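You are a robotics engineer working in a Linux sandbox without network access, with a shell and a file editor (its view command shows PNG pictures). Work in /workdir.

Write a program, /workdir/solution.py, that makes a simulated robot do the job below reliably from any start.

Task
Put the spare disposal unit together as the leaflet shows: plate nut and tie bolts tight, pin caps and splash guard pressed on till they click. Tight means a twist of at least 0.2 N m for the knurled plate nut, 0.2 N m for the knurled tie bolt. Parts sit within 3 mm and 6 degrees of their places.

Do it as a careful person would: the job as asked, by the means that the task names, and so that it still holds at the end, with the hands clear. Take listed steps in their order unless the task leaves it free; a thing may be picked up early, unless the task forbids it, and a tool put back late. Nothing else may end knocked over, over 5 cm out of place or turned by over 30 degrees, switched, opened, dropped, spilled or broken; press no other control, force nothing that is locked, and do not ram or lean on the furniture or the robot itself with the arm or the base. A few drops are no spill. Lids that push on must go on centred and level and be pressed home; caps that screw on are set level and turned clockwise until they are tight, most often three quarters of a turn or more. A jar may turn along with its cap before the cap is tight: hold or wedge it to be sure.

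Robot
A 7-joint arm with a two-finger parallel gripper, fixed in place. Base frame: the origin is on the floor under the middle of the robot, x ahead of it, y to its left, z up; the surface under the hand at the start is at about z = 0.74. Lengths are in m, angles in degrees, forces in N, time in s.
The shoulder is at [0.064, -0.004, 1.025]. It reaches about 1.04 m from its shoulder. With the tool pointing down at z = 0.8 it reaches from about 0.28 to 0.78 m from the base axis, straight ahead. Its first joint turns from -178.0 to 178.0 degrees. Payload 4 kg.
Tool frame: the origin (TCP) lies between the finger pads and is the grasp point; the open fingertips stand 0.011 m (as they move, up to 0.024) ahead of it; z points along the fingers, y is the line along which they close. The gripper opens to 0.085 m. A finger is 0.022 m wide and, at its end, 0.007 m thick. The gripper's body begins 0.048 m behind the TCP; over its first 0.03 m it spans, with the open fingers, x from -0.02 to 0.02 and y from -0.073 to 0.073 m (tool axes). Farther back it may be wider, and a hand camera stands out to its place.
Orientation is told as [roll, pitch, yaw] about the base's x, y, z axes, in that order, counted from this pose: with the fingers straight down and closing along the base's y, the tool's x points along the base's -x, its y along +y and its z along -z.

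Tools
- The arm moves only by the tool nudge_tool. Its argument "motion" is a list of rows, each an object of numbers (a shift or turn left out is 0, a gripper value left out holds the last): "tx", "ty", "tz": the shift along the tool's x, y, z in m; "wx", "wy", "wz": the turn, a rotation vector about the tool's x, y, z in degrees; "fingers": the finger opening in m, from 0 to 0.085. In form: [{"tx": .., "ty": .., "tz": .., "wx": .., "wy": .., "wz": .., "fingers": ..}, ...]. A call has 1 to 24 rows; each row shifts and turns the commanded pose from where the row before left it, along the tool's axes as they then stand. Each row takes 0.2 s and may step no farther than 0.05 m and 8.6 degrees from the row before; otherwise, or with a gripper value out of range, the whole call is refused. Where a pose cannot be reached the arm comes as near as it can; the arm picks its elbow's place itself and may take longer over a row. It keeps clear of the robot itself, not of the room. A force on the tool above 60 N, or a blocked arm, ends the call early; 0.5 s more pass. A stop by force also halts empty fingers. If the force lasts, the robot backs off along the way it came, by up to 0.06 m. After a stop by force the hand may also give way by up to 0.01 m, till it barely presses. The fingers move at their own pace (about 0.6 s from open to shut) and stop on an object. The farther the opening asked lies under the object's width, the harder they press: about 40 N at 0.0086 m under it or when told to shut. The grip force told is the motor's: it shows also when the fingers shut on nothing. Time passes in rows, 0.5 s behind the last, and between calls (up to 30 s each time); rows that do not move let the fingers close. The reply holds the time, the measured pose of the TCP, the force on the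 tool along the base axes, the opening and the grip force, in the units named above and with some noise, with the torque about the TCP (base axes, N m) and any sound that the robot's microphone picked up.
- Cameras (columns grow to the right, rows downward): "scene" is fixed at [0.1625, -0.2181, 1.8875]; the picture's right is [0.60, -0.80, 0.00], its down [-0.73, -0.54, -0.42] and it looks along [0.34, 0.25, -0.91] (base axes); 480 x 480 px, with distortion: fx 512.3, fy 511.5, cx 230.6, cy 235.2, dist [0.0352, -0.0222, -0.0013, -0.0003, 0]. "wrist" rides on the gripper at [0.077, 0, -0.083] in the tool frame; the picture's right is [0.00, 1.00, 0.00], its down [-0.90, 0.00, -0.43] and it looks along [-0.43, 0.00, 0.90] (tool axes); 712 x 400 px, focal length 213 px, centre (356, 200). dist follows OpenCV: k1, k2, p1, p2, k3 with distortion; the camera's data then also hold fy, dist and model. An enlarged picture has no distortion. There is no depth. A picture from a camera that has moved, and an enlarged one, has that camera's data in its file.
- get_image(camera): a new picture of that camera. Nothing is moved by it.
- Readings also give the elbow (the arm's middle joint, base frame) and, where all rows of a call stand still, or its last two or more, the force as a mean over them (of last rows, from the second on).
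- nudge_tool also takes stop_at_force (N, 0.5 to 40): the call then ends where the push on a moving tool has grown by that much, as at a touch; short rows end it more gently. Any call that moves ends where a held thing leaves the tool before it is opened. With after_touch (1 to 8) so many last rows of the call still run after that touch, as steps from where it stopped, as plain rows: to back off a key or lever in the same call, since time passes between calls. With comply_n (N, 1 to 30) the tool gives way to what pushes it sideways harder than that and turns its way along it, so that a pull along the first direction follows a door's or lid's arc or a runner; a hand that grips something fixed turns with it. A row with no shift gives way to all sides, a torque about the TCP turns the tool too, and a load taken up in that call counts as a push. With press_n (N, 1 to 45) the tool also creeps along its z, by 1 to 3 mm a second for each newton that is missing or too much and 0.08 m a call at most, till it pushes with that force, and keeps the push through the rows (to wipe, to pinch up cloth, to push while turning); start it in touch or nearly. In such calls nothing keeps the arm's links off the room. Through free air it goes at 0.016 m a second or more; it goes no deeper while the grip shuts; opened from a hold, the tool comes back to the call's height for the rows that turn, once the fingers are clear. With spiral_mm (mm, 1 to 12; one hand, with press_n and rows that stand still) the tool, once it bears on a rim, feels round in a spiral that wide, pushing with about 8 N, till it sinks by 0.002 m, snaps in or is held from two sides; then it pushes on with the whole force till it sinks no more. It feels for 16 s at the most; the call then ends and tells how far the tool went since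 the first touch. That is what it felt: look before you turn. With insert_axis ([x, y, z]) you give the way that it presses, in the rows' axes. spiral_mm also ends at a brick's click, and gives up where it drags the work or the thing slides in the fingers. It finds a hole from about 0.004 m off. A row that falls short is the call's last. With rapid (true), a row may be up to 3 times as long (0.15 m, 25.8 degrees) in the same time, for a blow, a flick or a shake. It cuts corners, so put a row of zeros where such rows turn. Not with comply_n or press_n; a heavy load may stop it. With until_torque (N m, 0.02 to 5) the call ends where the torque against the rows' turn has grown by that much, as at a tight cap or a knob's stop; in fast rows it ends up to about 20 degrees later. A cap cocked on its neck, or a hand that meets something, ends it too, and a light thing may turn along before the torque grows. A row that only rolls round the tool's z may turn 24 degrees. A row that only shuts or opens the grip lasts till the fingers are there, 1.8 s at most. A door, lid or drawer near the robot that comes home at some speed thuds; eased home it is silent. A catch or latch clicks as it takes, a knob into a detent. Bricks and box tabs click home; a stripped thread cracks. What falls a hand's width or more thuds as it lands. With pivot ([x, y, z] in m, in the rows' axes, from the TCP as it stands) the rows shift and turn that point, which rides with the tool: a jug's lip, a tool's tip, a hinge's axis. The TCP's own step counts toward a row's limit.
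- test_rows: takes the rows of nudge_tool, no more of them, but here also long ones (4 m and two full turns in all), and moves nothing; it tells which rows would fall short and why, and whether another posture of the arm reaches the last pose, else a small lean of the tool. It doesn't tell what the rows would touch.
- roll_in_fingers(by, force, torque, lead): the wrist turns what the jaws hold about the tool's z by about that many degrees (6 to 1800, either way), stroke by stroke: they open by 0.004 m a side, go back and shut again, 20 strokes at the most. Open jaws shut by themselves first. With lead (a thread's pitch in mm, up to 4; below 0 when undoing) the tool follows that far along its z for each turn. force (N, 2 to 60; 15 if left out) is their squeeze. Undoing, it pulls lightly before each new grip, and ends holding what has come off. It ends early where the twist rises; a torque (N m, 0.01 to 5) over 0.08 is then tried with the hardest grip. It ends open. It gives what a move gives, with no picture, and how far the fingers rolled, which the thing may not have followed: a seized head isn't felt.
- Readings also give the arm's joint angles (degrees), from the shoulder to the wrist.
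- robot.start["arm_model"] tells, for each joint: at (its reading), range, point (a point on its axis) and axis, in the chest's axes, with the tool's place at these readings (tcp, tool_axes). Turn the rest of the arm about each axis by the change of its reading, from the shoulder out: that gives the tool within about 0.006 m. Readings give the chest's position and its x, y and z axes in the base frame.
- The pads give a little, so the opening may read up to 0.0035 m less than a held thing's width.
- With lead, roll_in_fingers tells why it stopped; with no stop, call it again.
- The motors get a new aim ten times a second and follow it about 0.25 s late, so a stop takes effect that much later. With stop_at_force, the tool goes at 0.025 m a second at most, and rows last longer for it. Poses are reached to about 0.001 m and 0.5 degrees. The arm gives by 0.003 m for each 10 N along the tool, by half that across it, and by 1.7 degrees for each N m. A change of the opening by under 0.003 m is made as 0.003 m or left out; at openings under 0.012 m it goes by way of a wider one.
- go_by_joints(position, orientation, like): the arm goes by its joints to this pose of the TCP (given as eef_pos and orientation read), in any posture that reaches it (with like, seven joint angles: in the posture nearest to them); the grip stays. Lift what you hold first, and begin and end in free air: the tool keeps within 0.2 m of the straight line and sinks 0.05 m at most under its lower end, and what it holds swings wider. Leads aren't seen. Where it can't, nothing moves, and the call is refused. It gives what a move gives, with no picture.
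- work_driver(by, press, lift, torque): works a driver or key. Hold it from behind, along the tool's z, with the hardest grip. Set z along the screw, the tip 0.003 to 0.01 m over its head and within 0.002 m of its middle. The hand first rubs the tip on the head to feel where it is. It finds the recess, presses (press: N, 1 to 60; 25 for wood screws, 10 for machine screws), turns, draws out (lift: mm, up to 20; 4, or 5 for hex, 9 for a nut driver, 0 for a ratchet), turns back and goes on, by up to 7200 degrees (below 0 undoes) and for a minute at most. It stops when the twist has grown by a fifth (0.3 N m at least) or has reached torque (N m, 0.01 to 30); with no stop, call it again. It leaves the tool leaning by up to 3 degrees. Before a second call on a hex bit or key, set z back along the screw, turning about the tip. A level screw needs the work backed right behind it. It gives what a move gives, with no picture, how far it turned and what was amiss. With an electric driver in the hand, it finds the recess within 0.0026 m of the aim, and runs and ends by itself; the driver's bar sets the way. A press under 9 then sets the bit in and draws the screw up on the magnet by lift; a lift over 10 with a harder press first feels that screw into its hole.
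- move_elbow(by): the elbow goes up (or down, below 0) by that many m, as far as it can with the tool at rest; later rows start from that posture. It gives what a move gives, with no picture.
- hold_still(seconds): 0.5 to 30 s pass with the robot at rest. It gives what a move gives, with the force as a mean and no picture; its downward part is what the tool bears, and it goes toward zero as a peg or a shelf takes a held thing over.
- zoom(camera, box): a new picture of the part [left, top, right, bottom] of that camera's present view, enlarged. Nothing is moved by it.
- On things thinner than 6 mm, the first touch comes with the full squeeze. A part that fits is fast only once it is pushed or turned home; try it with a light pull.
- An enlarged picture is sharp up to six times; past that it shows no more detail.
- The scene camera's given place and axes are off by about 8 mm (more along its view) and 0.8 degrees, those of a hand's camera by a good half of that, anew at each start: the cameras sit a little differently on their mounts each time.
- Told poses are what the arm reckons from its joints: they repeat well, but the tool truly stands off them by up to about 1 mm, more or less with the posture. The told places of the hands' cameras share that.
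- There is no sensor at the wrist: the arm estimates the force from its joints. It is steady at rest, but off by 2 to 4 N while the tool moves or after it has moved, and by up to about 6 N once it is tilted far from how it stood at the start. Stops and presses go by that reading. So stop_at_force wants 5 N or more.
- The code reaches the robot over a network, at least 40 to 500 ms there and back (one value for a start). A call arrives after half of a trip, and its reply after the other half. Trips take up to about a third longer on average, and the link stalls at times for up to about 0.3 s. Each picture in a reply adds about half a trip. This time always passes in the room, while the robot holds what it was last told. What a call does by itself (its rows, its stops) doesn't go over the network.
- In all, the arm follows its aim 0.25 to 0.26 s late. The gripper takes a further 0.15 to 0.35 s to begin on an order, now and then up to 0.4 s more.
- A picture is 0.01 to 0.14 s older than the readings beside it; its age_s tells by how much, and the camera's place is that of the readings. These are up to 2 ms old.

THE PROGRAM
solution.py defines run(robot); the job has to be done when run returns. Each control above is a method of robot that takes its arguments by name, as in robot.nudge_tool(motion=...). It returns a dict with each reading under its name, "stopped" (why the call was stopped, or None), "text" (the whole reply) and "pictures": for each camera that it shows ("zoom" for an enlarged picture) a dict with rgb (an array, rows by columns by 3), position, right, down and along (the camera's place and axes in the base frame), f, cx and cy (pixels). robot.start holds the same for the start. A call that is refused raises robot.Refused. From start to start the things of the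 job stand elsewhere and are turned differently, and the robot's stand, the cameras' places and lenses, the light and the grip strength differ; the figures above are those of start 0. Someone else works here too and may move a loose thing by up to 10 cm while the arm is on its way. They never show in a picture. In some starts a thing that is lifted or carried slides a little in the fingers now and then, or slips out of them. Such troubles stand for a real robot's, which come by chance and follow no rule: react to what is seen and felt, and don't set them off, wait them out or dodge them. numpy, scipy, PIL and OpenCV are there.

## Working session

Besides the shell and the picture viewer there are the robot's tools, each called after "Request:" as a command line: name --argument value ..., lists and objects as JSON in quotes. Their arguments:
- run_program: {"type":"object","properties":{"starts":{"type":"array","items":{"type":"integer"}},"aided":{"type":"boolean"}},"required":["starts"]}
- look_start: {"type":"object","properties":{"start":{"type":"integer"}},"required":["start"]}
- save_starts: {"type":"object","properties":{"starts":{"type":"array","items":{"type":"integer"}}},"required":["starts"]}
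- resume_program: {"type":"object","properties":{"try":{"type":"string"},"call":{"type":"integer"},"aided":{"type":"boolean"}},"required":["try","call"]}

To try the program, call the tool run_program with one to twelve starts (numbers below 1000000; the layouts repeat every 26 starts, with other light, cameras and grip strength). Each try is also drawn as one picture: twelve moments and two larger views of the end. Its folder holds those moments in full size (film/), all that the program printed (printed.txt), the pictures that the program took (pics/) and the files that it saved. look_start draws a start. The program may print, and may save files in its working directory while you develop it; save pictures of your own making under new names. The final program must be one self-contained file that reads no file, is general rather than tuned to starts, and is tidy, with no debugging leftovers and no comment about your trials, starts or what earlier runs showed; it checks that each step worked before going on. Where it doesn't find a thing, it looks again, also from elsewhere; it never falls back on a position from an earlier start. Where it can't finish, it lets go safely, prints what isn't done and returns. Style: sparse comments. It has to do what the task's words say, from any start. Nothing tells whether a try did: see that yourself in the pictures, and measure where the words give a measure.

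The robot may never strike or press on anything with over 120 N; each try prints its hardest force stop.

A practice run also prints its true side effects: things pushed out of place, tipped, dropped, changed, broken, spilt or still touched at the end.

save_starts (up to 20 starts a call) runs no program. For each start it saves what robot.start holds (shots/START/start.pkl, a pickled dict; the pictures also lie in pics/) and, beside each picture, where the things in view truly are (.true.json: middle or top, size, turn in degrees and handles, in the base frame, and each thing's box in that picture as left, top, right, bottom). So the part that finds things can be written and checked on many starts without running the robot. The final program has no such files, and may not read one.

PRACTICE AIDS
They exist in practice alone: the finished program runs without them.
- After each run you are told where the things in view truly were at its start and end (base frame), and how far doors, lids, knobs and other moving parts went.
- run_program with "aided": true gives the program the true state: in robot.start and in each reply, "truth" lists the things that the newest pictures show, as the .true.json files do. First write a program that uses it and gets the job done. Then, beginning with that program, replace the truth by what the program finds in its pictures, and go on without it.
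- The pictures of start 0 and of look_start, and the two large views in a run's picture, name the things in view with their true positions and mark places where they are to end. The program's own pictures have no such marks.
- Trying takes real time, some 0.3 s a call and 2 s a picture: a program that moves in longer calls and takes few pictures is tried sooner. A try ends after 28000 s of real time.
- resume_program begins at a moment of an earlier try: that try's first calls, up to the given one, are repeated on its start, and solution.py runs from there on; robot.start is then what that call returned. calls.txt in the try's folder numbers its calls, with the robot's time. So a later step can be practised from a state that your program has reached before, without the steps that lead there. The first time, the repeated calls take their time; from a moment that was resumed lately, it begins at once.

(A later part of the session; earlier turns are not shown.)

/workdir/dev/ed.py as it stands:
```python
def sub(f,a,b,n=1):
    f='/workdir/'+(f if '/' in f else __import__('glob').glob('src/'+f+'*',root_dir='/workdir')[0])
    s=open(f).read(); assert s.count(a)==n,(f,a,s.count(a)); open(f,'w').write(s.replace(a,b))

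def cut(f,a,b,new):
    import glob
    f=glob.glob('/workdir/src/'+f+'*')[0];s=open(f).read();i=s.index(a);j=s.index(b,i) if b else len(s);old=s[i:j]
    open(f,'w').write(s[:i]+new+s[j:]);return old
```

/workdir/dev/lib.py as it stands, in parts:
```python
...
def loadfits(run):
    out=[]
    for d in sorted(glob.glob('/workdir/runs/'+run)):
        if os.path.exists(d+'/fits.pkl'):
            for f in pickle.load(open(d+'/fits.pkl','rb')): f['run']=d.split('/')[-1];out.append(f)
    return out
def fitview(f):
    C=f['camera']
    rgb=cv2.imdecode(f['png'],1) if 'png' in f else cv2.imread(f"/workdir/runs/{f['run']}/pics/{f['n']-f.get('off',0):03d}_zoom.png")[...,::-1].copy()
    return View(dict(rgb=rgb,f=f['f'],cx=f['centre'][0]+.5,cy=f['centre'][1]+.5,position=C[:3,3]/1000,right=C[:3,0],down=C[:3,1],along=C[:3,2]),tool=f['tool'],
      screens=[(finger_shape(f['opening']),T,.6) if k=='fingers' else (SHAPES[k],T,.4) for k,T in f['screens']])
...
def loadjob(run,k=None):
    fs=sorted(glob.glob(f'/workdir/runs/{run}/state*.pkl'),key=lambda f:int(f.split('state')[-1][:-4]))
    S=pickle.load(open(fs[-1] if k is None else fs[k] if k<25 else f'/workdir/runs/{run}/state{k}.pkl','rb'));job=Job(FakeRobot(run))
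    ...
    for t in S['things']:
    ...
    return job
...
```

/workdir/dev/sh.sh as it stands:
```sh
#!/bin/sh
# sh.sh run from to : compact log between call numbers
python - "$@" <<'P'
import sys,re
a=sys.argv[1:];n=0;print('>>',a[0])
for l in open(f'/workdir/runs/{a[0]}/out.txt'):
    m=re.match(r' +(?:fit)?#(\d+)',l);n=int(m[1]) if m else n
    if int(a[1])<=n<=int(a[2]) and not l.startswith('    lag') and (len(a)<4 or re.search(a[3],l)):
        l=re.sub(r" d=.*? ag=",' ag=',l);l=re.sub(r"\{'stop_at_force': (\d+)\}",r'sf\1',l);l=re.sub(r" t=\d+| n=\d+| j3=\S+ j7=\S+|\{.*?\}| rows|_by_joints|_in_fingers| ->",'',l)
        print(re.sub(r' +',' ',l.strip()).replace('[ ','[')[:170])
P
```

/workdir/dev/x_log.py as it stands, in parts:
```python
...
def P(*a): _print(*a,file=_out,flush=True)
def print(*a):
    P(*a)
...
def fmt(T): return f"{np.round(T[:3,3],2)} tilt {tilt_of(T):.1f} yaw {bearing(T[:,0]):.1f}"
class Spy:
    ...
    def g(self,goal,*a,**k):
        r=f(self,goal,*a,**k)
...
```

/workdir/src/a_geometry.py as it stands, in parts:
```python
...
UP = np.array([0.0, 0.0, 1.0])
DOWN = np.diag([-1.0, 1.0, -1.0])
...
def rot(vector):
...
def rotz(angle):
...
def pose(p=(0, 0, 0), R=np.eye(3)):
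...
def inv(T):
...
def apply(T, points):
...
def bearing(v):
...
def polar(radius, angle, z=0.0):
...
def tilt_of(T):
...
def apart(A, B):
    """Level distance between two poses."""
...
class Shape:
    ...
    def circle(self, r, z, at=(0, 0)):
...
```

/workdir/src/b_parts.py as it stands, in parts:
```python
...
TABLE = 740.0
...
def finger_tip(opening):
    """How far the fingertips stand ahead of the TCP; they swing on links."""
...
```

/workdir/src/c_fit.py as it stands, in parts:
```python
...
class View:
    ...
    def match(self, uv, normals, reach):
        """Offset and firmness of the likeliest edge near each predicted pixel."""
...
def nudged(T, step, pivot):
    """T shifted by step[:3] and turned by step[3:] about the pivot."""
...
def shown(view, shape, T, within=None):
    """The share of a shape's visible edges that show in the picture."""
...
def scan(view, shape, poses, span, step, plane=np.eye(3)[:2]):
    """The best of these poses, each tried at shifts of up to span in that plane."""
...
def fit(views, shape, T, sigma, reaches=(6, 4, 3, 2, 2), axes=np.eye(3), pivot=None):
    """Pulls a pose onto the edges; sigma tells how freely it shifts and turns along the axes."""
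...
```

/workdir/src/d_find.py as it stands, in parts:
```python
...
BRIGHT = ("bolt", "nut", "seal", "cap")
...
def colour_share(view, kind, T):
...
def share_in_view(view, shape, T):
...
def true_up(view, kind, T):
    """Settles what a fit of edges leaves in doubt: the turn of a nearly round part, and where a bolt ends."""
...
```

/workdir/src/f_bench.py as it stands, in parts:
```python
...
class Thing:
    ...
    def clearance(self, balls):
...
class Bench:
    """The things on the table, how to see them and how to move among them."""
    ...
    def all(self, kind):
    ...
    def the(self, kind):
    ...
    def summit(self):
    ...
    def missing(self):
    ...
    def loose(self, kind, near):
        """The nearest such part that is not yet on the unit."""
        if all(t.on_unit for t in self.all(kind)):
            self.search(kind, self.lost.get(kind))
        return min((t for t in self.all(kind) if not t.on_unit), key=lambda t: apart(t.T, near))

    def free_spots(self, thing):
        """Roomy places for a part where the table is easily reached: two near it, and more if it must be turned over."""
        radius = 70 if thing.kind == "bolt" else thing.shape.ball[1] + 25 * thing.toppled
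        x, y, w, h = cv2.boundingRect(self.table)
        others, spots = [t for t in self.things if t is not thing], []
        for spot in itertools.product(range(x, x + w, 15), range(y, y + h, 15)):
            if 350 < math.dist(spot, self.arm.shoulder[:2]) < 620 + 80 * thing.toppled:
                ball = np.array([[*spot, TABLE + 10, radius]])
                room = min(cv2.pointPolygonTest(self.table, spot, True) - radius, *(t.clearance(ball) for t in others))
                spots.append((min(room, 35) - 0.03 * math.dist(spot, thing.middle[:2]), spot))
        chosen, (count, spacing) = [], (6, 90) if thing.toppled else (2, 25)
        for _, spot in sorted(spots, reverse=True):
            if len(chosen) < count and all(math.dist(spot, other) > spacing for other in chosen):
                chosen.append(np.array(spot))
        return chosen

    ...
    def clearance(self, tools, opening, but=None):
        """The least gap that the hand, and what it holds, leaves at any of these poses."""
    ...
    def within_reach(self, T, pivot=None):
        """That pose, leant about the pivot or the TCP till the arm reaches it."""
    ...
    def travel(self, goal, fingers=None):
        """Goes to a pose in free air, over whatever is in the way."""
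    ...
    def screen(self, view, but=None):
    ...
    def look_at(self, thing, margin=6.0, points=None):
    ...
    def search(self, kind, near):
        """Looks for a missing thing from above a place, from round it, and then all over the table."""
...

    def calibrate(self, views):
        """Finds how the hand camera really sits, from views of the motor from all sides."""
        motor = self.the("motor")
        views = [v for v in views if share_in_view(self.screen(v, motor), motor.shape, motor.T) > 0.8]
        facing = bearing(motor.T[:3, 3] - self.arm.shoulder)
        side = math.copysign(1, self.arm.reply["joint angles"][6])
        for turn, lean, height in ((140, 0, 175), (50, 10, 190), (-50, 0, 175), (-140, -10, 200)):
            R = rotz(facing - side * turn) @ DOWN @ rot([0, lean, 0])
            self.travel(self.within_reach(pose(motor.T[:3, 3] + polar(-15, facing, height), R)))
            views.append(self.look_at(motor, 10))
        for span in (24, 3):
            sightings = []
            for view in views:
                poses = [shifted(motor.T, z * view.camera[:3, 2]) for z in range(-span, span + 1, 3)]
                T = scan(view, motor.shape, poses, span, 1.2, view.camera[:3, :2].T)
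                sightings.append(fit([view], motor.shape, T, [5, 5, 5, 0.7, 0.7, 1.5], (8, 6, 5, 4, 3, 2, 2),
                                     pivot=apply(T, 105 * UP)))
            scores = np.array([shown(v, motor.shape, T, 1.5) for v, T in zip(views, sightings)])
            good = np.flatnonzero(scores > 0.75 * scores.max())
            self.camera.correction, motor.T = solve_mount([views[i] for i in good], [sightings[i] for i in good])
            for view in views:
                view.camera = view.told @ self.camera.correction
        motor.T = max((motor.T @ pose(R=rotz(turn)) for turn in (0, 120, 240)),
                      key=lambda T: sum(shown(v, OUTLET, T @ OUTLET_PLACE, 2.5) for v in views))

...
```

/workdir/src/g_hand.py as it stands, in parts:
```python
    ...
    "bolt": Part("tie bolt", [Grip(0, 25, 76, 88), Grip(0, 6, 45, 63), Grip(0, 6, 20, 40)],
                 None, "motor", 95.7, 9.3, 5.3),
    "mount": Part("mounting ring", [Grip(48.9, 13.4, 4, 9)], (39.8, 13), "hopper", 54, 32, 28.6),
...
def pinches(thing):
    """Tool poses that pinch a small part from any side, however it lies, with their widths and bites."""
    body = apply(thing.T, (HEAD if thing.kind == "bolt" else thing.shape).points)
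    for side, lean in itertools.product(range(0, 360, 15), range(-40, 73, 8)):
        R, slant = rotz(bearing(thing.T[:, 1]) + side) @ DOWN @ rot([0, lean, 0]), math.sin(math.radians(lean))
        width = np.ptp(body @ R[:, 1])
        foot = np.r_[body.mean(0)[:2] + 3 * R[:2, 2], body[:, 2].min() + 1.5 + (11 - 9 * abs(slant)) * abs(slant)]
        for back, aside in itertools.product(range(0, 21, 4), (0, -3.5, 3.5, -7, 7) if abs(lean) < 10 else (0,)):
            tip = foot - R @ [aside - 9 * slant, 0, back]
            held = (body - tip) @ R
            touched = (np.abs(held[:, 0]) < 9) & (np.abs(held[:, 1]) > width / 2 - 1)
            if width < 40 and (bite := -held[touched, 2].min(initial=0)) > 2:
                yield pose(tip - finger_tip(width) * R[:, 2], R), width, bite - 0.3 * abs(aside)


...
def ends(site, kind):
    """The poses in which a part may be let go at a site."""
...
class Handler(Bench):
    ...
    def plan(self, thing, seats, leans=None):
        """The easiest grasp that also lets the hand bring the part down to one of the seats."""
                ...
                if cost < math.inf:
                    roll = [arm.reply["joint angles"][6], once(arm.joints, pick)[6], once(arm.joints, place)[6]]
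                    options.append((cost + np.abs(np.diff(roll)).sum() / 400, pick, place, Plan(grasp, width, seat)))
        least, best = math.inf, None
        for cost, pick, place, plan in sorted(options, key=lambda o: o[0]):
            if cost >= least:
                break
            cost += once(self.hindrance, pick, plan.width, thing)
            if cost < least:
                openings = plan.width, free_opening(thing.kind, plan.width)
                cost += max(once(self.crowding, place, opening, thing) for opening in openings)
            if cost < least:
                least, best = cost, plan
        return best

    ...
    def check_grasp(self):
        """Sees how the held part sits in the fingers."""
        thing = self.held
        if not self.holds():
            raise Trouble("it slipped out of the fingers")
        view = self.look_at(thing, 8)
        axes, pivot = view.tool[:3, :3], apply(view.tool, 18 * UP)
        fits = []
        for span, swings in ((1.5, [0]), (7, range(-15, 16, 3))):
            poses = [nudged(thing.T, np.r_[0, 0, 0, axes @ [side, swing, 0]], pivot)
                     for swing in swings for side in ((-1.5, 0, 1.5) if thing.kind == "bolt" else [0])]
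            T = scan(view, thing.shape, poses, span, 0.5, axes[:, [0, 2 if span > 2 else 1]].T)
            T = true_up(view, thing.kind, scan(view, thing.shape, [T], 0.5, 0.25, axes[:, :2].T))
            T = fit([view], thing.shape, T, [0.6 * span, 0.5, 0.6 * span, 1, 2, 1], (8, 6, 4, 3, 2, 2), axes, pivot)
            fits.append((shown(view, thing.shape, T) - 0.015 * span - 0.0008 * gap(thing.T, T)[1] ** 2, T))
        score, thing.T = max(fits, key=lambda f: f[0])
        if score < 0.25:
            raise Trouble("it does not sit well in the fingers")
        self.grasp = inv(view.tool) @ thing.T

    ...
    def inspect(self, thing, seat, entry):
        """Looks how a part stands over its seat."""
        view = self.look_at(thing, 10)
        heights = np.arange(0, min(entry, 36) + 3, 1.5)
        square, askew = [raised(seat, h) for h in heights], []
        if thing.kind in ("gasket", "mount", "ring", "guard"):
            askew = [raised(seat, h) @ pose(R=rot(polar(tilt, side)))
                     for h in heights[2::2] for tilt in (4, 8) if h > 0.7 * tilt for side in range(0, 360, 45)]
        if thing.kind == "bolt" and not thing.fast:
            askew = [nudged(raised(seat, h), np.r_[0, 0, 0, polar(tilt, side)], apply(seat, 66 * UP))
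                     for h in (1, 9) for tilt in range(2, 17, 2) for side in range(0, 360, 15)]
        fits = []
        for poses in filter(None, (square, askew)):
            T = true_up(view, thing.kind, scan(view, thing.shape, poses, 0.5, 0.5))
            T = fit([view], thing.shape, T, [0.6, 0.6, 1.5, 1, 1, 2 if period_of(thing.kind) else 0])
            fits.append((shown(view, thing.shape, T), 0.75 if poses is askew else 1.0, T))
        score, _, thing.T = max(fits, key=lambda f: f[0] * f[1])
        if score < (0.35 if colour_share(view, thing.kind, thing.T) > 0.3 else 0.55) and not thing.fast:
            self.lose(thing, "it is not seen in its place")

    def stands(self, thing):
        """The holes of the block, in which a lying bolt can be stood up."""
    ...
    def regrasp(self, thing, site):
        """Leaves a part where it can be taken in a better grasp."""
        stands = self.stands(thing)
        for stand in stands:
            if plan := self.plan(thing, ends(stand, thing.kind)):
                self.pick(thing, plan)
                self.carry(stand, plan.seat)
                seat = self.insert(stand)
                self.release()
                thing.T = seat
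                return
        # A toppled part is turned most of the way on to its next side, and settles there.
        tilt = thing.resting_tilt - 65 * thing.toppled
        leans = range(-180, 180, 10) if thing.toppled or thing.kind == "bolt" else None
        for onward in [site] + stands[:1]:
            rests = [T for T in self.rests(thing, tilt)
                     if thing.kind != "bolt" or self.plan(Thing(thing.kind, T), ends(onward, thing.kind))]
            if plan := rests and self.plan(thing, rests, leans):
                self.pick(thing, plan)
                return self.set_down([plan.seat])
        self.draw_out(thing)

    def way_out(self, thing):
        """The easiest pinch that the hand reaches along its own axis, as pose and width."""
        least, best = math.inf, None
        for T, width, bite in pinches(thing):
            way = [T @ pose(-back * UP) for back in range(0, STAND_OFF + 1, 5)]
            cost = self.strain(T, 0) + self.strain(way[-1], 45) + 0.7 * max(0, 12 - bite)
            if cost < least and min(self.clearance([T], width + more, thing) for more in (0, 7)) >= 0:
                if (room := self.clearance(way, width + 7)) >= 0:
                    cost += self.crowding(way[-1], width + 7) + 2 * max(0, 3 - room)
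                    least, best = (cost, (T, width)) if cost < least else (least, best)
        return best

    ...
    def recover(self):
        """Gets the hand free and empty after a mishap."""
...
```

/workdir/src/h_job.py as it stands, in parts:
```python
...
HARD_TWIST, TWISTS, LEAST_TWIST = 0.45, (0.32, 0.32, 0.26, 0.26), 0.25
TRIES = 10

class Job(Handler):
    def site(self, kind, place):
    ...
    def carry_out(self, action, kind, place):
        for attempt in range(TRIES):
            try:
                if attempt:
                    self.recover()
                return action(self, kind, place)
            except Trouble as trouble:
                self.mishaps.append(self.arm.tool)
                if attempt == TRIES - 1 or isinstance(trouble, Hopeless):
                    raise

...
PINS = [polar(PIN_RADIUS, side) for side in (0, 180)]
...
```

View /tmp/a.png

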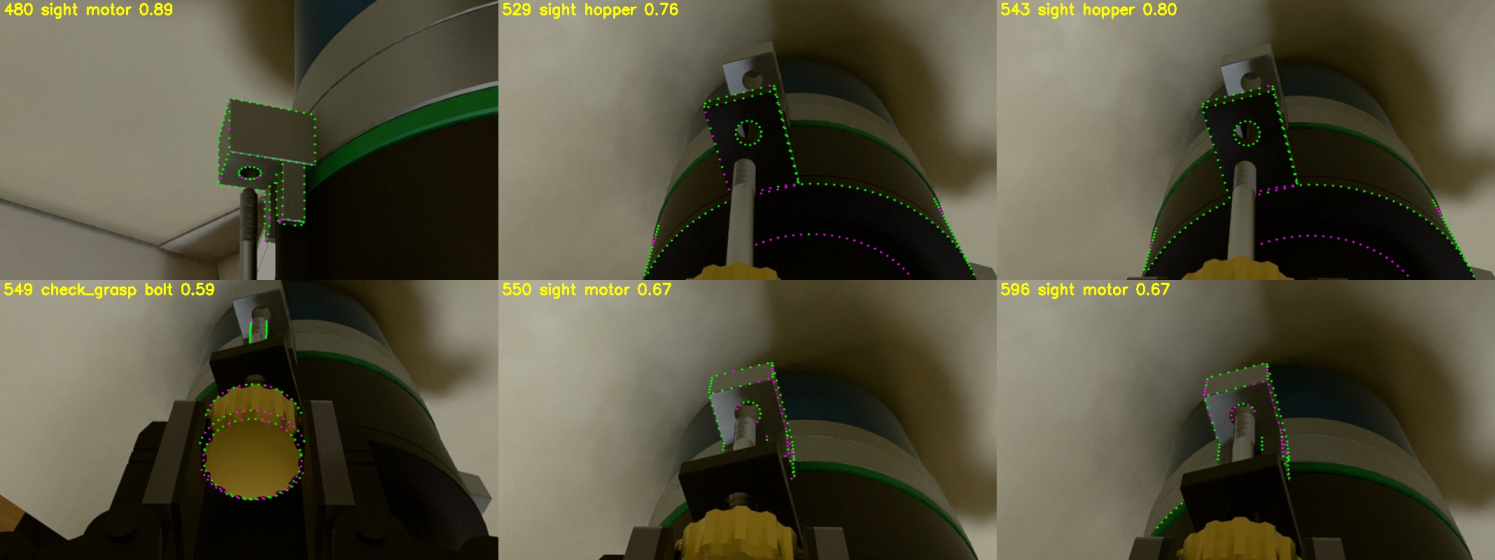

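```bash
cd /workdir; cat > dev/t_depth.py <<'E'
import glob,re,sys,numpy as np,collections
D=collections.defaultdict(list)
for f in sorted(sum((glob.glob(f'/workdir/runs/{p}*/out.txt') for p in sys.argv[1:]),[])):
    seq=[];key=None;base=None
    for l in open(f):
        if m:=re.search(r'sight (\w+)',l): base=m[1]
        if m:=re.match(r' +#(\d+)',l): n=m[1]
        if m:=re.match(r'DEPTH (\w+) \[(.*)\]',l):
            if m[1]=='press': continue
            z=float(m[2].split()[2]);k=(m[1],base)
            if seq and k!=key: D[key].append((f.split('/')[-2],n,seq));seq=[]
            key=k;seq.append(z)
            if z<2: D[key].append((f.split('/')[-2],n,seq));seq=[]
        elif l.startswith('==') and seq: D[key].append((f.split('/')[-2],n,seq));seq=[]
for k,v in D.items():
    a=np.array([s[0] for _,_,s in v]);ok=a[a<2]
    print(k,len(a),'first ok',len(ok),'mean %.2f sd %.2f min %.2f'%(ok.mean(),ok.std(),ok.min()))
    for r,n,s in v:
        if s[0]>=2: print('     ',r,n,np.round(s,1).tolist())
E
python dev/t_depth.py 023 032 035 033_start10[467] 033_start11[1-3] | cut -c1-120
```

```text
('seal', 'motor') 46 first ok 35 mean 0.43 sd 0.54 min -0.35
      023_start20 61 [32.0, 1.2]
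      023_start79 70 [33.5, 33.1, 32.0]
      023_start79 119 [33.4, 2.3, 33.5, 0.4]
      023_start96 69 [2.2, 34.8, 35.4]
      023_start96 123 [33.4, 33.0, 32.8, 26.8, 4.1]
      032_start22 59 [32.9, 0.2]
      032_start57 59 [31.8, 1.5]
      033_start113 61 [2.1, 2.5]
      035_start117 77 [33.4, 34.0, 34.3, 0.6]
      035_start118 60 [32.4, 3.0]
      035_start124 75 [32.9, 32.8, 33.3, 0.5]
('plate', 'motor') 40 first ok 40 mean -0.12 sd 0.16 min -0.45
('nut', 'motor') 40 first ok 36 mean 0.23 sd 0.36 min -0.45
      023_start92 343 [3.8, 3.4, 3.8, 3.9, 3.8, 3.8, 3.6, 3.7]
      032_start57 133 [2.3, 0.4]
      032_start96 153 [2.1, 2.7, 2.6, -0.6]
      033_start106 102 [2.2, 0.1]
('lug', 'plate') 77 first ok 76 mean 0.24 sd 0.42 min -0.83
      035_start121 207 [17.2, 16.9, 17.2, 16.9, 17.0, 17.0, 17.8, 17.6]
('cap', 'plate') 75 first ok 75 mean 0.29 sd 0.27 min -0.38
('ring', 'motor') 37 first ok 37 mean 0.15 sd 0.27 min -0.21
('gasket', 'motor') 38 first ok 37 mean -0.14 sd 0.37 min -0.78
      035_start124 282 [4.0, 4.0, 2.8, 1.9]
('hopper', 'motor') 37 first ok 37 mean 0.18 sd 0.25 min -0.52
('bolt', 'hopper') 111 first ok 101 mean -0.26 sd 0.73 min -1.92
      023_start20 412 [51.5, 51.0, 51.1, 0.0]
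      023_start97 397 [50.5, 50.6, 1.0]
      032_start25 562 [51.3, 51.1, 51.3, 51.4, 51.5, 51.7, 51.1, 51.4]
      032_start70 555 [50.0, 49.5, 49.9, 49.7, 49.5, 50.0, 49.6, -0.5]
      032_start92 483 [50.1, 49.1, 0.8]
      035_start103 418 [50.2, 50.5, -1.2]
      035_start103 468 [47.5, -0.7]
      035_start122 439 [50.4, 50.5, 50.3, -1.3]
      035_start125 546 [52.5, 52.6, 0.8]
      035_start125 627 [11.1]
('bolt', 'motor') 109 first ok 93 mean 0.97 sd 0.38 min 0.12
      023_start21 323 [3.5, 3.8, 1.6]
      023_start24 303 [4.5, 4.6, 4.1, 1.0]
      023_start24 340 [3.6, 1.0]
      023_start97 421 [3.0, 2.8, 3.1, 0.5]
      032_start51 603 [4.5, 4.7, 4.8, 4.6, 4.6, 4.8, 4.2, 3.4]
      032_start59 454 [4.3, 1.3]
      032_start92 389 [4.3, 1.4]
      033_start107 452 [4.1, 4.3, 4.5, 4.6, 1.4]
      033_start111 320 [3.4, 1.1]
      035_start103 508 [3.9, 4.8, 4.2, 4.4, 4.6, 1.6]
      035_start115 318 [3.6, 1.0]
      035_start119 327 [3.3, 1.0]
      035_start119 407 [3.7, 3.8, 3.3, 3.3, 0.6]
      035_start123 380 [4.1, 4.1, 4.0, 0.8]
      035_start124 475 [4.5, 4.8, 4.6, 4.4, 4.9, 4.8, 1.9]
      035_start125 598 [2.3, 5.2, 2.2, 5.2, 5.1, 5.4, 2.3, 2.0]
('bolt', 'block') 9 first ok 9 mean -0.63 sd 0.39 min -1.25
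('mount', 'hopper') 27 first ok 27 mean 0.10 sd 0.28 min -0.46
('guard', 'hopper') 26 first ok 26 mean 0.25 sd 0.45 min -0.43
```

```bash
cd /workdir/dev; export PYTHONPATH=.:$PYTHONPATH; ./sh.sh 035_start116 203 209 | cut -c1-150; ls ../runs/035_start116 | grep state | tr '\n' ' '; cat > /tmp/t.py <<'E'
from lib import *
job=loadjob('035_start116')
cap=[t for t in job.all('cap') if not t.on_unit][0]
print('rack',job.the('rack').T[:3,3],bearing(job.the('rack').T[:,0]),'gasket',job.the('gasket').T[:3,3])
for p in ([600.44,407.89,747.26],[598.4,409.2,745.8]):
    cap.T=pose(p);print(apply(inv(job.the('rack').T),np.array(p)))
    T,w=job.way_out(cap);print(T[:3,3],180-tilt_of(T),bearing(T[:,1]),w,apply(T,finger_tip(w)*UP))
    pl=job.plan(cap,ends(job.site('cap',PINS[1]),'cap'));print(pl and (cap.T@inv(pl.grasp))[:3,3])
for f in loadfits('035_start125'):
    if f['who']=='inspect' and f['kind'] in BRIGHT: print(f['n'],f['kind'],round(colour_share(fitview(f),f['kind'],f['T']),2))
E
python /tmp/t.py; sed -n '/def distance/,/def hides/p' ../src/a_geometry.py
```

```text
>> 035_start116
#203 2 f=21.0 [600.8 409.2 865. ] F[0.6, -1.5, 0.7] w=21.1/0
#204 go [602. 402.9 864.3] F[1.8, -2.3, -0.9] w=21.1/0
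#205 2 [601.7 402.6 849. ] F[0.1, -1.1, -0.9] w=21.1/0
fit#206 confirm cap [599.94 409.22 747.34] tilt 0.0 yaw -0.3 ag=0.71
sure 0.71
#207 2 [601.8 404. 848.7] F[1.9, -0.1, 0.7] w=21.1/0
#208 14 sf8 [598.6 413.8 779.2] F[1.3, -2.3, -1.0] w=21.1/0
#209 1 f=2.0 [599.1 414.1 781.5] F[1.6, -1.7, 4.3] w=1.6/0
TROUBLE in draw_out the fingers did not close on it
TROUBLE in regrasp the fingers did not close on it
TROUBLE in install the fingers did not close on it
== recover (call 209, real 892)
state100.pkl state110.pkl state119.pkl state138.pkl state159.pkl state180.pkl state36.pkl state59.pkl state79.pkl rack [620.02 343.09 740.  ] 98.0 gasket [620.02 343.09 752.  ]
[66.89 10.38  7.26]
[599.24 412.37 779.37] 8.0 -165.0 13.994132162114965 [598.36 415.65 755.23]
None
[68.47 12.21  5.8 ]
[597.2  413.68 777.91] 8.0 -165.0 13.994132162114965 [596.32 416.96 753.77]
None
56 seal 0.91
97 nut 0.94
108 nut 0.97
117 nut 0.82
485 bolt 0.8
601 bolt 0.94
630 bolt 0.86
631 bolt 0.86
740 bolt 0.82
752 bolt 0.89
763 bolt 0.92
    def distance(self, points):
        """Signed distance of each point from the solids."""
        gaps = []
        for at, r0, r1, z0, z1 in self.tubes:
            r = np.linalg.norm(points[:, :2] - at, axis=1)
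            gaps.append(np.c_[np.maximum(r - r1, r0 - r) if r0 else r - r1,
                              np.maximum(points[:, 2] - z1, z0 - points[:, 2])])
        for R, low, high in self.boxes:
            gaps.append(np.maximum(low - points @ R, points @ R - high))
        return np.min([np.linalg.norm(g.clip(0), axis=1) + g.max(1).clip(None, 0) for g in gaps], axis=0)
```

```bash
cd /workdir/dev; export PYTHONPATH=.:$PYTHONPATH; python - <<'E'
from ed import *
# room for the hand at free spots
sub('f_','''        """Roomy places for a part where the table is easily reached: two near it, and more if it must be turned over."""
''','''        """Roomy, easily reached places for a part: two near it, and more if it must be turned over."""
''')
sub('f_','''                ball = np.array([[*spot, TABLE + 10, radius]])
                room = min(cv2.pointPolygonTest(self.table, spot, True) - radius, *(t.clearance(ball) for t in others))
''','''                balls = np.array([[*spot, TABLE + 10, radius], [*spot, TABLE + 130, 55]])
                room = min(cv2.pointPolygonTest(self.table, spot, True) - radius, *(t.clearance(balls) for t in others))
''')
sub('g_','''        for onward in [site] + stands[:1]:
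            rests = [T for T in self.rests(thing, tilt)
                     if thing.kind != "bolt" or self.plan(Thing(thing.kind, T), ends(onward, thing.kind))]
''','''        any_turn = thing.toppled or thing.kind not in ("bolt", "lug")
        for onward in [site] + stands[:1]:
            rests = [T for T in self.rests(thing, tilt)
                     if any_turn or self.plan(Thing(thing.kind, T), ends(onward, thing.kind))]
''')
# search first
sub('f_','''        if all(t.on_unit for t in self.all(kind)):
            self.search''','''        if kind in self.missing():
            self.search''')
sub('g_','None, "motor", 95.7, 9.3, 5.3)','None, "motor", 95.7, 9.3, 5.9)')
# inspect
sub('g_','''        fits = []
        for poses in filter(None, (square, askew)):
            T = true_up(view, thing.kind, scan(view, thing.shape, poses, 0.5, 0.5))
''','''        # A shift away from the camera looks much like a rise, so little of it is allowed.
        fits, plane = [], rotz(bearing(view.camera[:, 0])).T[:2] * [[1], [0.25]]
        for poses in filter(None, (square, askew)):
            T = true_up(view, thing.kind, scan(view, thing.shape, poses, 2, 0.5, plane))
''')
sub('g_','''        if score < (0.35 if colour_share(view, thing.kind, thing.T) > 0.3 else 0.55) and not thing.fast:
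''','''        colour = colour_share(view, thing.kind, thing.T)
        if not (thing.fast or score > (0.35 if colour > 0.3 else 0.55) or thing.kind in BRIGHT and colour > 0.7):
''')
# pinches
sub('g_','''        for back, aside in itertools.product(range(0, 21, 4), (0, -3.5, 3.5, -7, 7) if abs(lean) < 10 else (0,)):
''','''        asides = (0, -3.5, 3.5, -7, 7) if abs(lean) < 10 else (0,)
        for back, aside in itertools.product((0, 2, 4, 6, 8, 12, 16, 20), asides):
''')
sub('g_','''                    least, best = (cost, (T, width)) if cost < least else (least, best)
''','''                    if cost < least:
                        least, best = cost, (T @ pose(np.clip(5 - bite, 0, 2) * UP), width)
''')
sub('h_','TRIES = 10','TRIES = 14')
# relocate
cut('f_','    def calibrate(self, views):','        for span in (24, 3):','''    def circle(self, thing):
        """Views of a part of the unit from all sides."""
        top, side = np.r_[thing.T[:2, 3], self.summit()], math.copysign(1, self.arm.reply["joint angles"][6])
        facing = bearing(top - self.arm.shoulder)
        for turn, lean, height in ((140, 0, 51), (50, 10, 66), (-50, 0, 51), (-140, -10, 76)):
            R = rotz(facing - side * turn) @ DOWN @ rot([0, lean, 0])
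            self.travel(self.within_reach(pose(top + polar(-15, facing, height), R)), 85)
            yield self.look_at(thing, 10)

    def relocate(self):
        """Follows the unit, which a mishap may have nudged."""
        parts = [t for t in self.things if t.on_unit]
        mark = next((t for t in parts if t.kind == "hopper"), self.the("motor"))
        views, turned = list(self.circle(mark)), [mark.T @ pose(R=rotz(turn)) for turn in range(-30, 31)]
        poses = [mark.T] + [fit(views, mark.shape, scan(view, mark.shape, turned, 24, 1.2), [2, 2, 0, 0, 0, 2])
                            for view in views]
        scores = [np.mean([shown(view, mark.shape, T) for view in views]) for T in poses]
        if max(scores) > max(0.5, scores[0] + 0.1):
            shift = poses[np.argmax(scores)] @ inv(mark.T)
            for thing in parts:
                thing.T = shift @ thing.T

    def calibrate(self, views):
        """Finds how the hand camera really sits, from views of the motor."""
        motor = self.the("motor")
        views = [v for v in views if share_in_view(self.screen(v, motor), motor.shape, motor.T) > 0.8]
        views += self.circle(motor)
''')
sub('h_','''                    self.recover()
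                return action''','''                    self.recover()
                    if apart(self.mishaps[-1], self.the("motor").T) < 120:
                        self.relocate()
                return action''')
E
cat > x_reloc.py <<'E'
_co2=Job.carry_out;_rl=Bench.relocate
def _reloc(self):
    old=self.the('motor').T.copy();_rl(self);P('== relocate',fmt(old),'->',fmt(self.the('motor').T))
Bench.relocate=_reloc
def _co3(self,*a):
    r=_co2(self,*a)
    if _step[0] in TESTAT:
        U=[(t,t.T.copy()) for t in self.things if t.on_unit];M=self.the('motor').T.copy();g=np.random.default_rng(_n[0]);s=g.choice([1.2,10])
        for t,T in U: t.T=nudged(T,np.r_[g.normal(0,s,2),0,0,0,g.normal(0,s)],M[:3,3])
        self.relocate();P('RELOC err',self.the('motor').T[:3,3]-M[:3,3],round(bearing(self.the('motor').T[:,0])-bearing(M[:,0]),2),'step',_step[0],'size',s)
        for t,T in U: t.T=T
    return r
Job.carry_out=_co3
TESTAT=()
E
cat t_insp.py | head -40
```

```text
from lib import *
import collections
D=collections.defaultdict(list)
for pat in sys.argv[1:]:
  for f in loadfits(pat):
    if f['who']!='inspect': continue
    v=fitview(f);k=f['kind'];T=f['T']
    m=apply(T,(SHAPES[k].points.min(0)+SHAPES[k].points.max(0))/2)
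    E=[np.linalg.norm(m-1000*np.array(t['centre'])) for t in f['truth'] if PARTS[k].name in t['name']]
    e=min(E) if E else 99
    D[k].append((e,shown(v,SHAPES[k],T),evidence(v,SHAPES[k],T),colour_share(v,k,T),f['run'][:3]+f['run'][9:],f['n']))
for k,L in D.items():
    g=np.array([x[1:4] for x in L if x[0]<3]);print(k,len(g),'min',g.min(0),'p5',np.percentile(g,5,axis=0),'med',np.median(g,0))
    for x in L:
        if x[0]>=3: print('   bad',np.round(x[:4],2),x[4:])
```

```bash
cd /workdir; ls; wc -l src/*; cat dev/build.sh; cat dev/x_reloc.py; diff -ru keep/src_035 src
```

```text
dev
keep
mont.py
pics
runs
shots
solution.py
src
start0
  187 src/a_geometry.py
  174 src/b_parts.py
  222 src/c_fit.py
  293 src/d_find.py
  187 src/e_arm.py
  343 src/f_bench.py
  412 src/g_hand.py
  188 src/h_job.py
 2006 total
#!/bin/sh
# build.sh            -> final program;  build.sh dev ['RESUME=..;LAST=..'] -> with logging
cd /workdir; cat src/*.py > solution.py
if [ "$1" = dev ]; then cat dev/x_log.py >> solution.py; echo "$2" >> solution.py; fi
python -c "compile(open('/workdir/solution.py').read(),'s','exec')"
_co2=Job.carry_out;_rl=Bench.relocate
def _reloc(self):
    old=self.the('motor').T.copy();_rl(self);P('== relocate',fmt(old),'->',fmt(self.the('motor').T))
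Bench.relocate=_reloc
def _co3(self,*a):
    r=_co2(self,*a)
    if _step[0] in TESTAT:
        U=[(t,t.T.copy()) for t in self.things if t.on_unit];M=self.the('motor').T.copy();g=np.random.default_rng(_n[0]);s=g.choice([1.2,10])
        for t,T in U: t.T=nudged(T,np.r_[g.normal(0,s,2),0,0,0,g.normal(0,s)],M[:3,3])
        self.relocate();P('RELOC err',self.the('motor').T[:3,3]-M[:3,3],round(bearing(self.the('motor').T[:,0])-bearing(M[:,0]),2),'step',_step[0],'size',s)
        for t,T in U: t.T=T
    return r
Job.carry_out=_co3
TESTAT=()
diff -ru keep/src_035/f_bench.py src/f_bench.py
--- keep/src_035/f_bench.py	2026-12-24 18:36:19.781598952 +0000
+++ src/f_bench.py	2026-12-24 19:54:15.448650817 +0000
@@ -75,19 +75,19 @@
 
     def loose(self, kind, near):
         """The nearest such part that is not yet on the unit."""
-        if all(t.on_unit for t in self.all(kind)):
+        if kind in self.missing():
             self.search(kind, self.lost.get(kind))
         return min((t for t in self.all(kind) if not t.on_unit), key=lambda t: apart(t.T, near))
 
     def free_spots(self, thing):
-        """Roomy places for a part where the table is easily reached: two near it, and more if it must be turned over."""
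+        """Roomy, easily reached places for a part: two near it, and more if it must be turned over."""
         radius = 70 if thing.kind == "bolt" else thing.shape.ball[1] + 25 * thing.toppled
         x, y, w, h = cv2.boundingRect(self.table)
         others, spots = [t for t in self.things if t is not thing], []
         for spot in itertools.product(range(x, x + w, 15), range(y, y + h, 15)):
             if 350 < math.dist(spot, self.arm.shoulder[:2]) < 620 + 80 * thing.toppled:
-                ball = np.array([[*spot, TABLE + 10, radius]])
-                room = min(cv2.pointPolygonTest(self.table, spot, True) - radius, *(t.clearance(ball) for t in others))
+                balls = np.array([[*spot, TABLE + 10, radius], [*spot, TABLE + 130, 55]])
+                room = min(cv2.pointPolygonTest(self.table, spot, True) - radius, *(t.clearance(balls) for t in others))
                 spots.append((min(room, 35) - 0.03 * math.dist(spot, thing.middle[:2]), spot))
         chosen, (count, spacing) = [], (6, 90) if thing.toppled else (2, 25)
         for _, spot in sorted(spots, reverse=True):
@@ -268,16 +268,33 @@
             raise Hopeless("it was not found")
         self.add(thing, view)
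 
+    def circle(self, thing):
+        """Views of a part of the unit from all sides."""
+        top, side = np.r_[thing.T[:2, 3], self.summit()], math.copysign(1, self.arm.reply["joint angles"][6])
+        facing = bearing(top - self.arm.shoulder)
+        for turn, lean, height in ((140, 0, 51), (50, 10, 66), (-50, 0, 51), (-140, -10, 76)):
+            R = rotz(facing - side * turn) @ DOWN @ rot([0, lean, 0])
+            self.travel(self.within_reach(pose(top + polar(-15, facing, height), R)), 85)
+            yield self.look_at(thing, 10)
+
+    def relocate(self):
+        """Follows the unit, which a mishap may have nudged."""
+        parts = [t for t in self.things if t.on_unit]
+        mark = next((t for t in parts if t.kind == "hopper"), self.the("motor"))
+        views, turned = list(self.circle(mark)), [mark.T @ pose(R=rotz(turn)) for turn in range(-30, 31)]
+        poses = [mark.T] + [fit(views, mark.shape, scan(view, mark.shape, turned, 24, 1.2), [2, 2, 0, 0, 0, 2])
+                            for view in views]
+        scores = [np.mean([shown(view, mark.shape, T) for view in views]) for T in poses]
+        if max(scores) > max(0.5, scores[0] + 0.1):
+            shift = poses[np.argmax(scores)] @ inv(mark.T)
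+            for thing in parts:
+                thing.T = shift @ thing.T
+
     def calibrate(self, views):
-        """Finds how the hand camera really sits, from views of the motor from all sides."""
+        """Finds how the hand camera really sits, from views of the motor."""
         motor = self.the("motor")
         views = [v for v in views if share_in_view(self.screen(v, motor), motor.shape, motor.T) > 0.8]
-        facing = bearing(motor.T[:3, 3] - self.arm.shoulder)
-        side = math.copysign(1, self.arm.reply["joint angles"][6])
-        for turn, lean, height in ((140, 0, 175), (50, 10, 190), (-50, 0, 175), (-140, -10, 200)):
-            R = rotz(facing - side * turn) @ DOWN @ rot([0, lean, 0])
-            self.travel(self.within_reach(pose(motor.T[:3, 3] + polar(-15, facing, height), R)))
-            views.append(self.look_at(motor, 10))
+        views += self.circle(motor)
         for span in (24, 3):
             sightings = []
             for view in views:
diff -ru keep/src_035/g_hand.py src/g_hand.py
--- keep/src_035/g_hand.py	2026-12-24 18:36:19.781647292 +0000
+++ src/g_hand.py	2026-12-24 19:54:15.448321377 +0000
@@ -17,7 +17,7 @@
                    (48.9, 12), "motor", 105, 15.5, 14.0),
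     "hopper": Part("hopper", [Grip(39.8, 6.4, 64, 86)], (0, 74), "motor", 110.9, 13.1, 0),
     "bolt": Part("tie bolt", [Grip(0, 25, 76, 88), Grip(0, 6, 45, 63), Grip(0, 6, 20, 40)],
-                 None, "motor", 95.7, 9.3, 5.3),
+                 None, "motor", 95.7, 9.3, 5.9),
     "mount": Part("mounting ring", [Grip(48.9, 13.4, 4, 9)], (39.8, 13), "hopper", 54, 32, 28.6),
     "guard": Part("splash guard", [Grip(34, 28, 6, 16)], (0, 74), "hopper", 75, 11, 7),
 }
@@ -56,7 +56,8 @@
         R, slant = rotz(bearing(thing.T[:, 1]) + side) @ DOWN @ rot([0, lean, 0]), math.sin(math.radians(lean))
         width = np.ptp(body @ R[:, 1])
         foot = np.r_[body.mean(0)[:2] + 3 * R[:2, 2], body[:, 2].min() + 1.5 + (11 - 9 * abs(slant)) * abs(slant)]
-        for back, aside in itertools.product(range(0, 21, 4), (0, -3.5, 3.5, -7, 7) if abs(lean) < 10 else (0,)):
+        asides = (0, -3.5, 3.5, -7, 7) if abs(lean) < 10 else (0,)
+        for back, aside in itertools.product((0, 2, 4, 6, 8, 12, 16, 20), asides):
             tip = foot - R @ [aside - 9 * slant, 0, back]
             held = (body - tip) @ R
             touched = (np.abs(held[:, 0]) < 9) & (np.abs(held[:, 1]) > width / 2 - 1)
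@@ -302,13 +303,15 @@
         if thing.kind == "bolt" and not thing.fast:
             askew = [nudged(raised(seat, h), np.r_[0, 0, 0, polar(tilt, side)], apply(seat, 66 * UP))
                      for h in (1, 9) for tilt in range(2, 17, 2) for side in range(0, 360, 15)]
-        fits = []
+        # A shift away from the camera looks much like a rise, so little of it is allowed.
+        fits, plane = [], rotz(bearing(view.camera[:, 0])).T[:2] * [[1], [0.25]]
         for poses in filter(None, (square, askew)):
-            T = true_up(view, thing.kind, scan(view, thing.shape, poses, 0.5, 0.5))
+            T = true_up(view, thing.kind, scan(view, thing.shape, poses, 2, 0.5, plane))
             T = fit([view], thing.shape, T, [0.6, 0.6, 1.5, 1, 1, 2 if period_of(thing.kind) else 0])
             fits.append((shown(view, thing.shape, T), 0.75 if poses is askew else 1.0, T))
         score, _, thing.T = max(fits, key=lambda f: f[0] * f[1])
-        if score < (0.35 if colour_share(view, thing.kind, thing.T) > 0.3 else 0.55) and not thing.fast:
+        colour = colour_share(view, thing.kind, thing.T)
+        if not (thing.fast or score > (0.35 if colour > 0.3 else 0.55) or thing.kind in BRIGHT and colour > 0.7):
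             self.lose(thing, "it is not seen in its place")
 
     def stands(self, thing):
@@ -334,9 +337,10 @@
         # A toppled part is turned most of the way on to its next side, and settles there.
         tilt = thing.resting_tilt - 65 * thing.toppled
         leans = range(-180, 180, 10) if thing.toppled or thing.kind == "bolt" else None
+        any_turn = thing.toppled or thing.kind not in ("bolt", "lug")
         for onward in [site] + stands[:1]:
             rests = [T for T in self.rests(thing, tilt)
-                     if thing.kind != "bolt" or self.plan(Thing(thing.kind, T), ends(onward, thing.kind))]
+                     if any_turn or self.plan(Thing(thing.kind, T), ends(onward, thing.kind))]
             if plan := rests and self.plan(thing, rests, leans):
                 self.pick(thing, plan)
                 return self.set_down([plan.seat])
@@ -351,7 +355,8 @@
             if cost < least and min(self.clearance([T], width + more, thing) for more in (0, 7)) >= 0:
                 if (room := self.clearance(way, width + 7)) >= 0:
                     cost += self.crowding(way[-1], width + 7) + 2 * max(0, 3 - room)
-                    least, best = (cost, (T, width)) if cost < least else (least, best)
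+                    if cost < least:
+                        least, best = cost, (T @ pose(np.clip(5 - bite, 0, 2) * UP), width)
         return best
 
     def draw_out(self, thing):
diff -ru keep/src_035/h_job.py src/h_job.py
--- keep/src_035/h_job.py	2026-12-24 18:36:19.781671802 +0000
+++ src/h_job.py	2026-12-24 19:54:15.448741457 +0000
@@ -2,7 +2,7 @@
 
 THREAD_TURNS = 6
 HARD_TWIST, TWISTS, LEAST_TWIST = 0.45, (0.32, 0.32, 0.26, 0.26), 0.25
-TRIES = 10
+TRIES = 14
 
 
 class Job(Handler):
@@ -135,6 +135,8 @@
             try:
                 if attempt:
                     self.recover()
+                    if apart(self.mishaps[-1], self.the("motor").T) < 120:
+                        self.relocate()
                 return action(self, kind, place)
             except Trouble as trouble:
                 self.mishaps.append(self.arm.tool)
```

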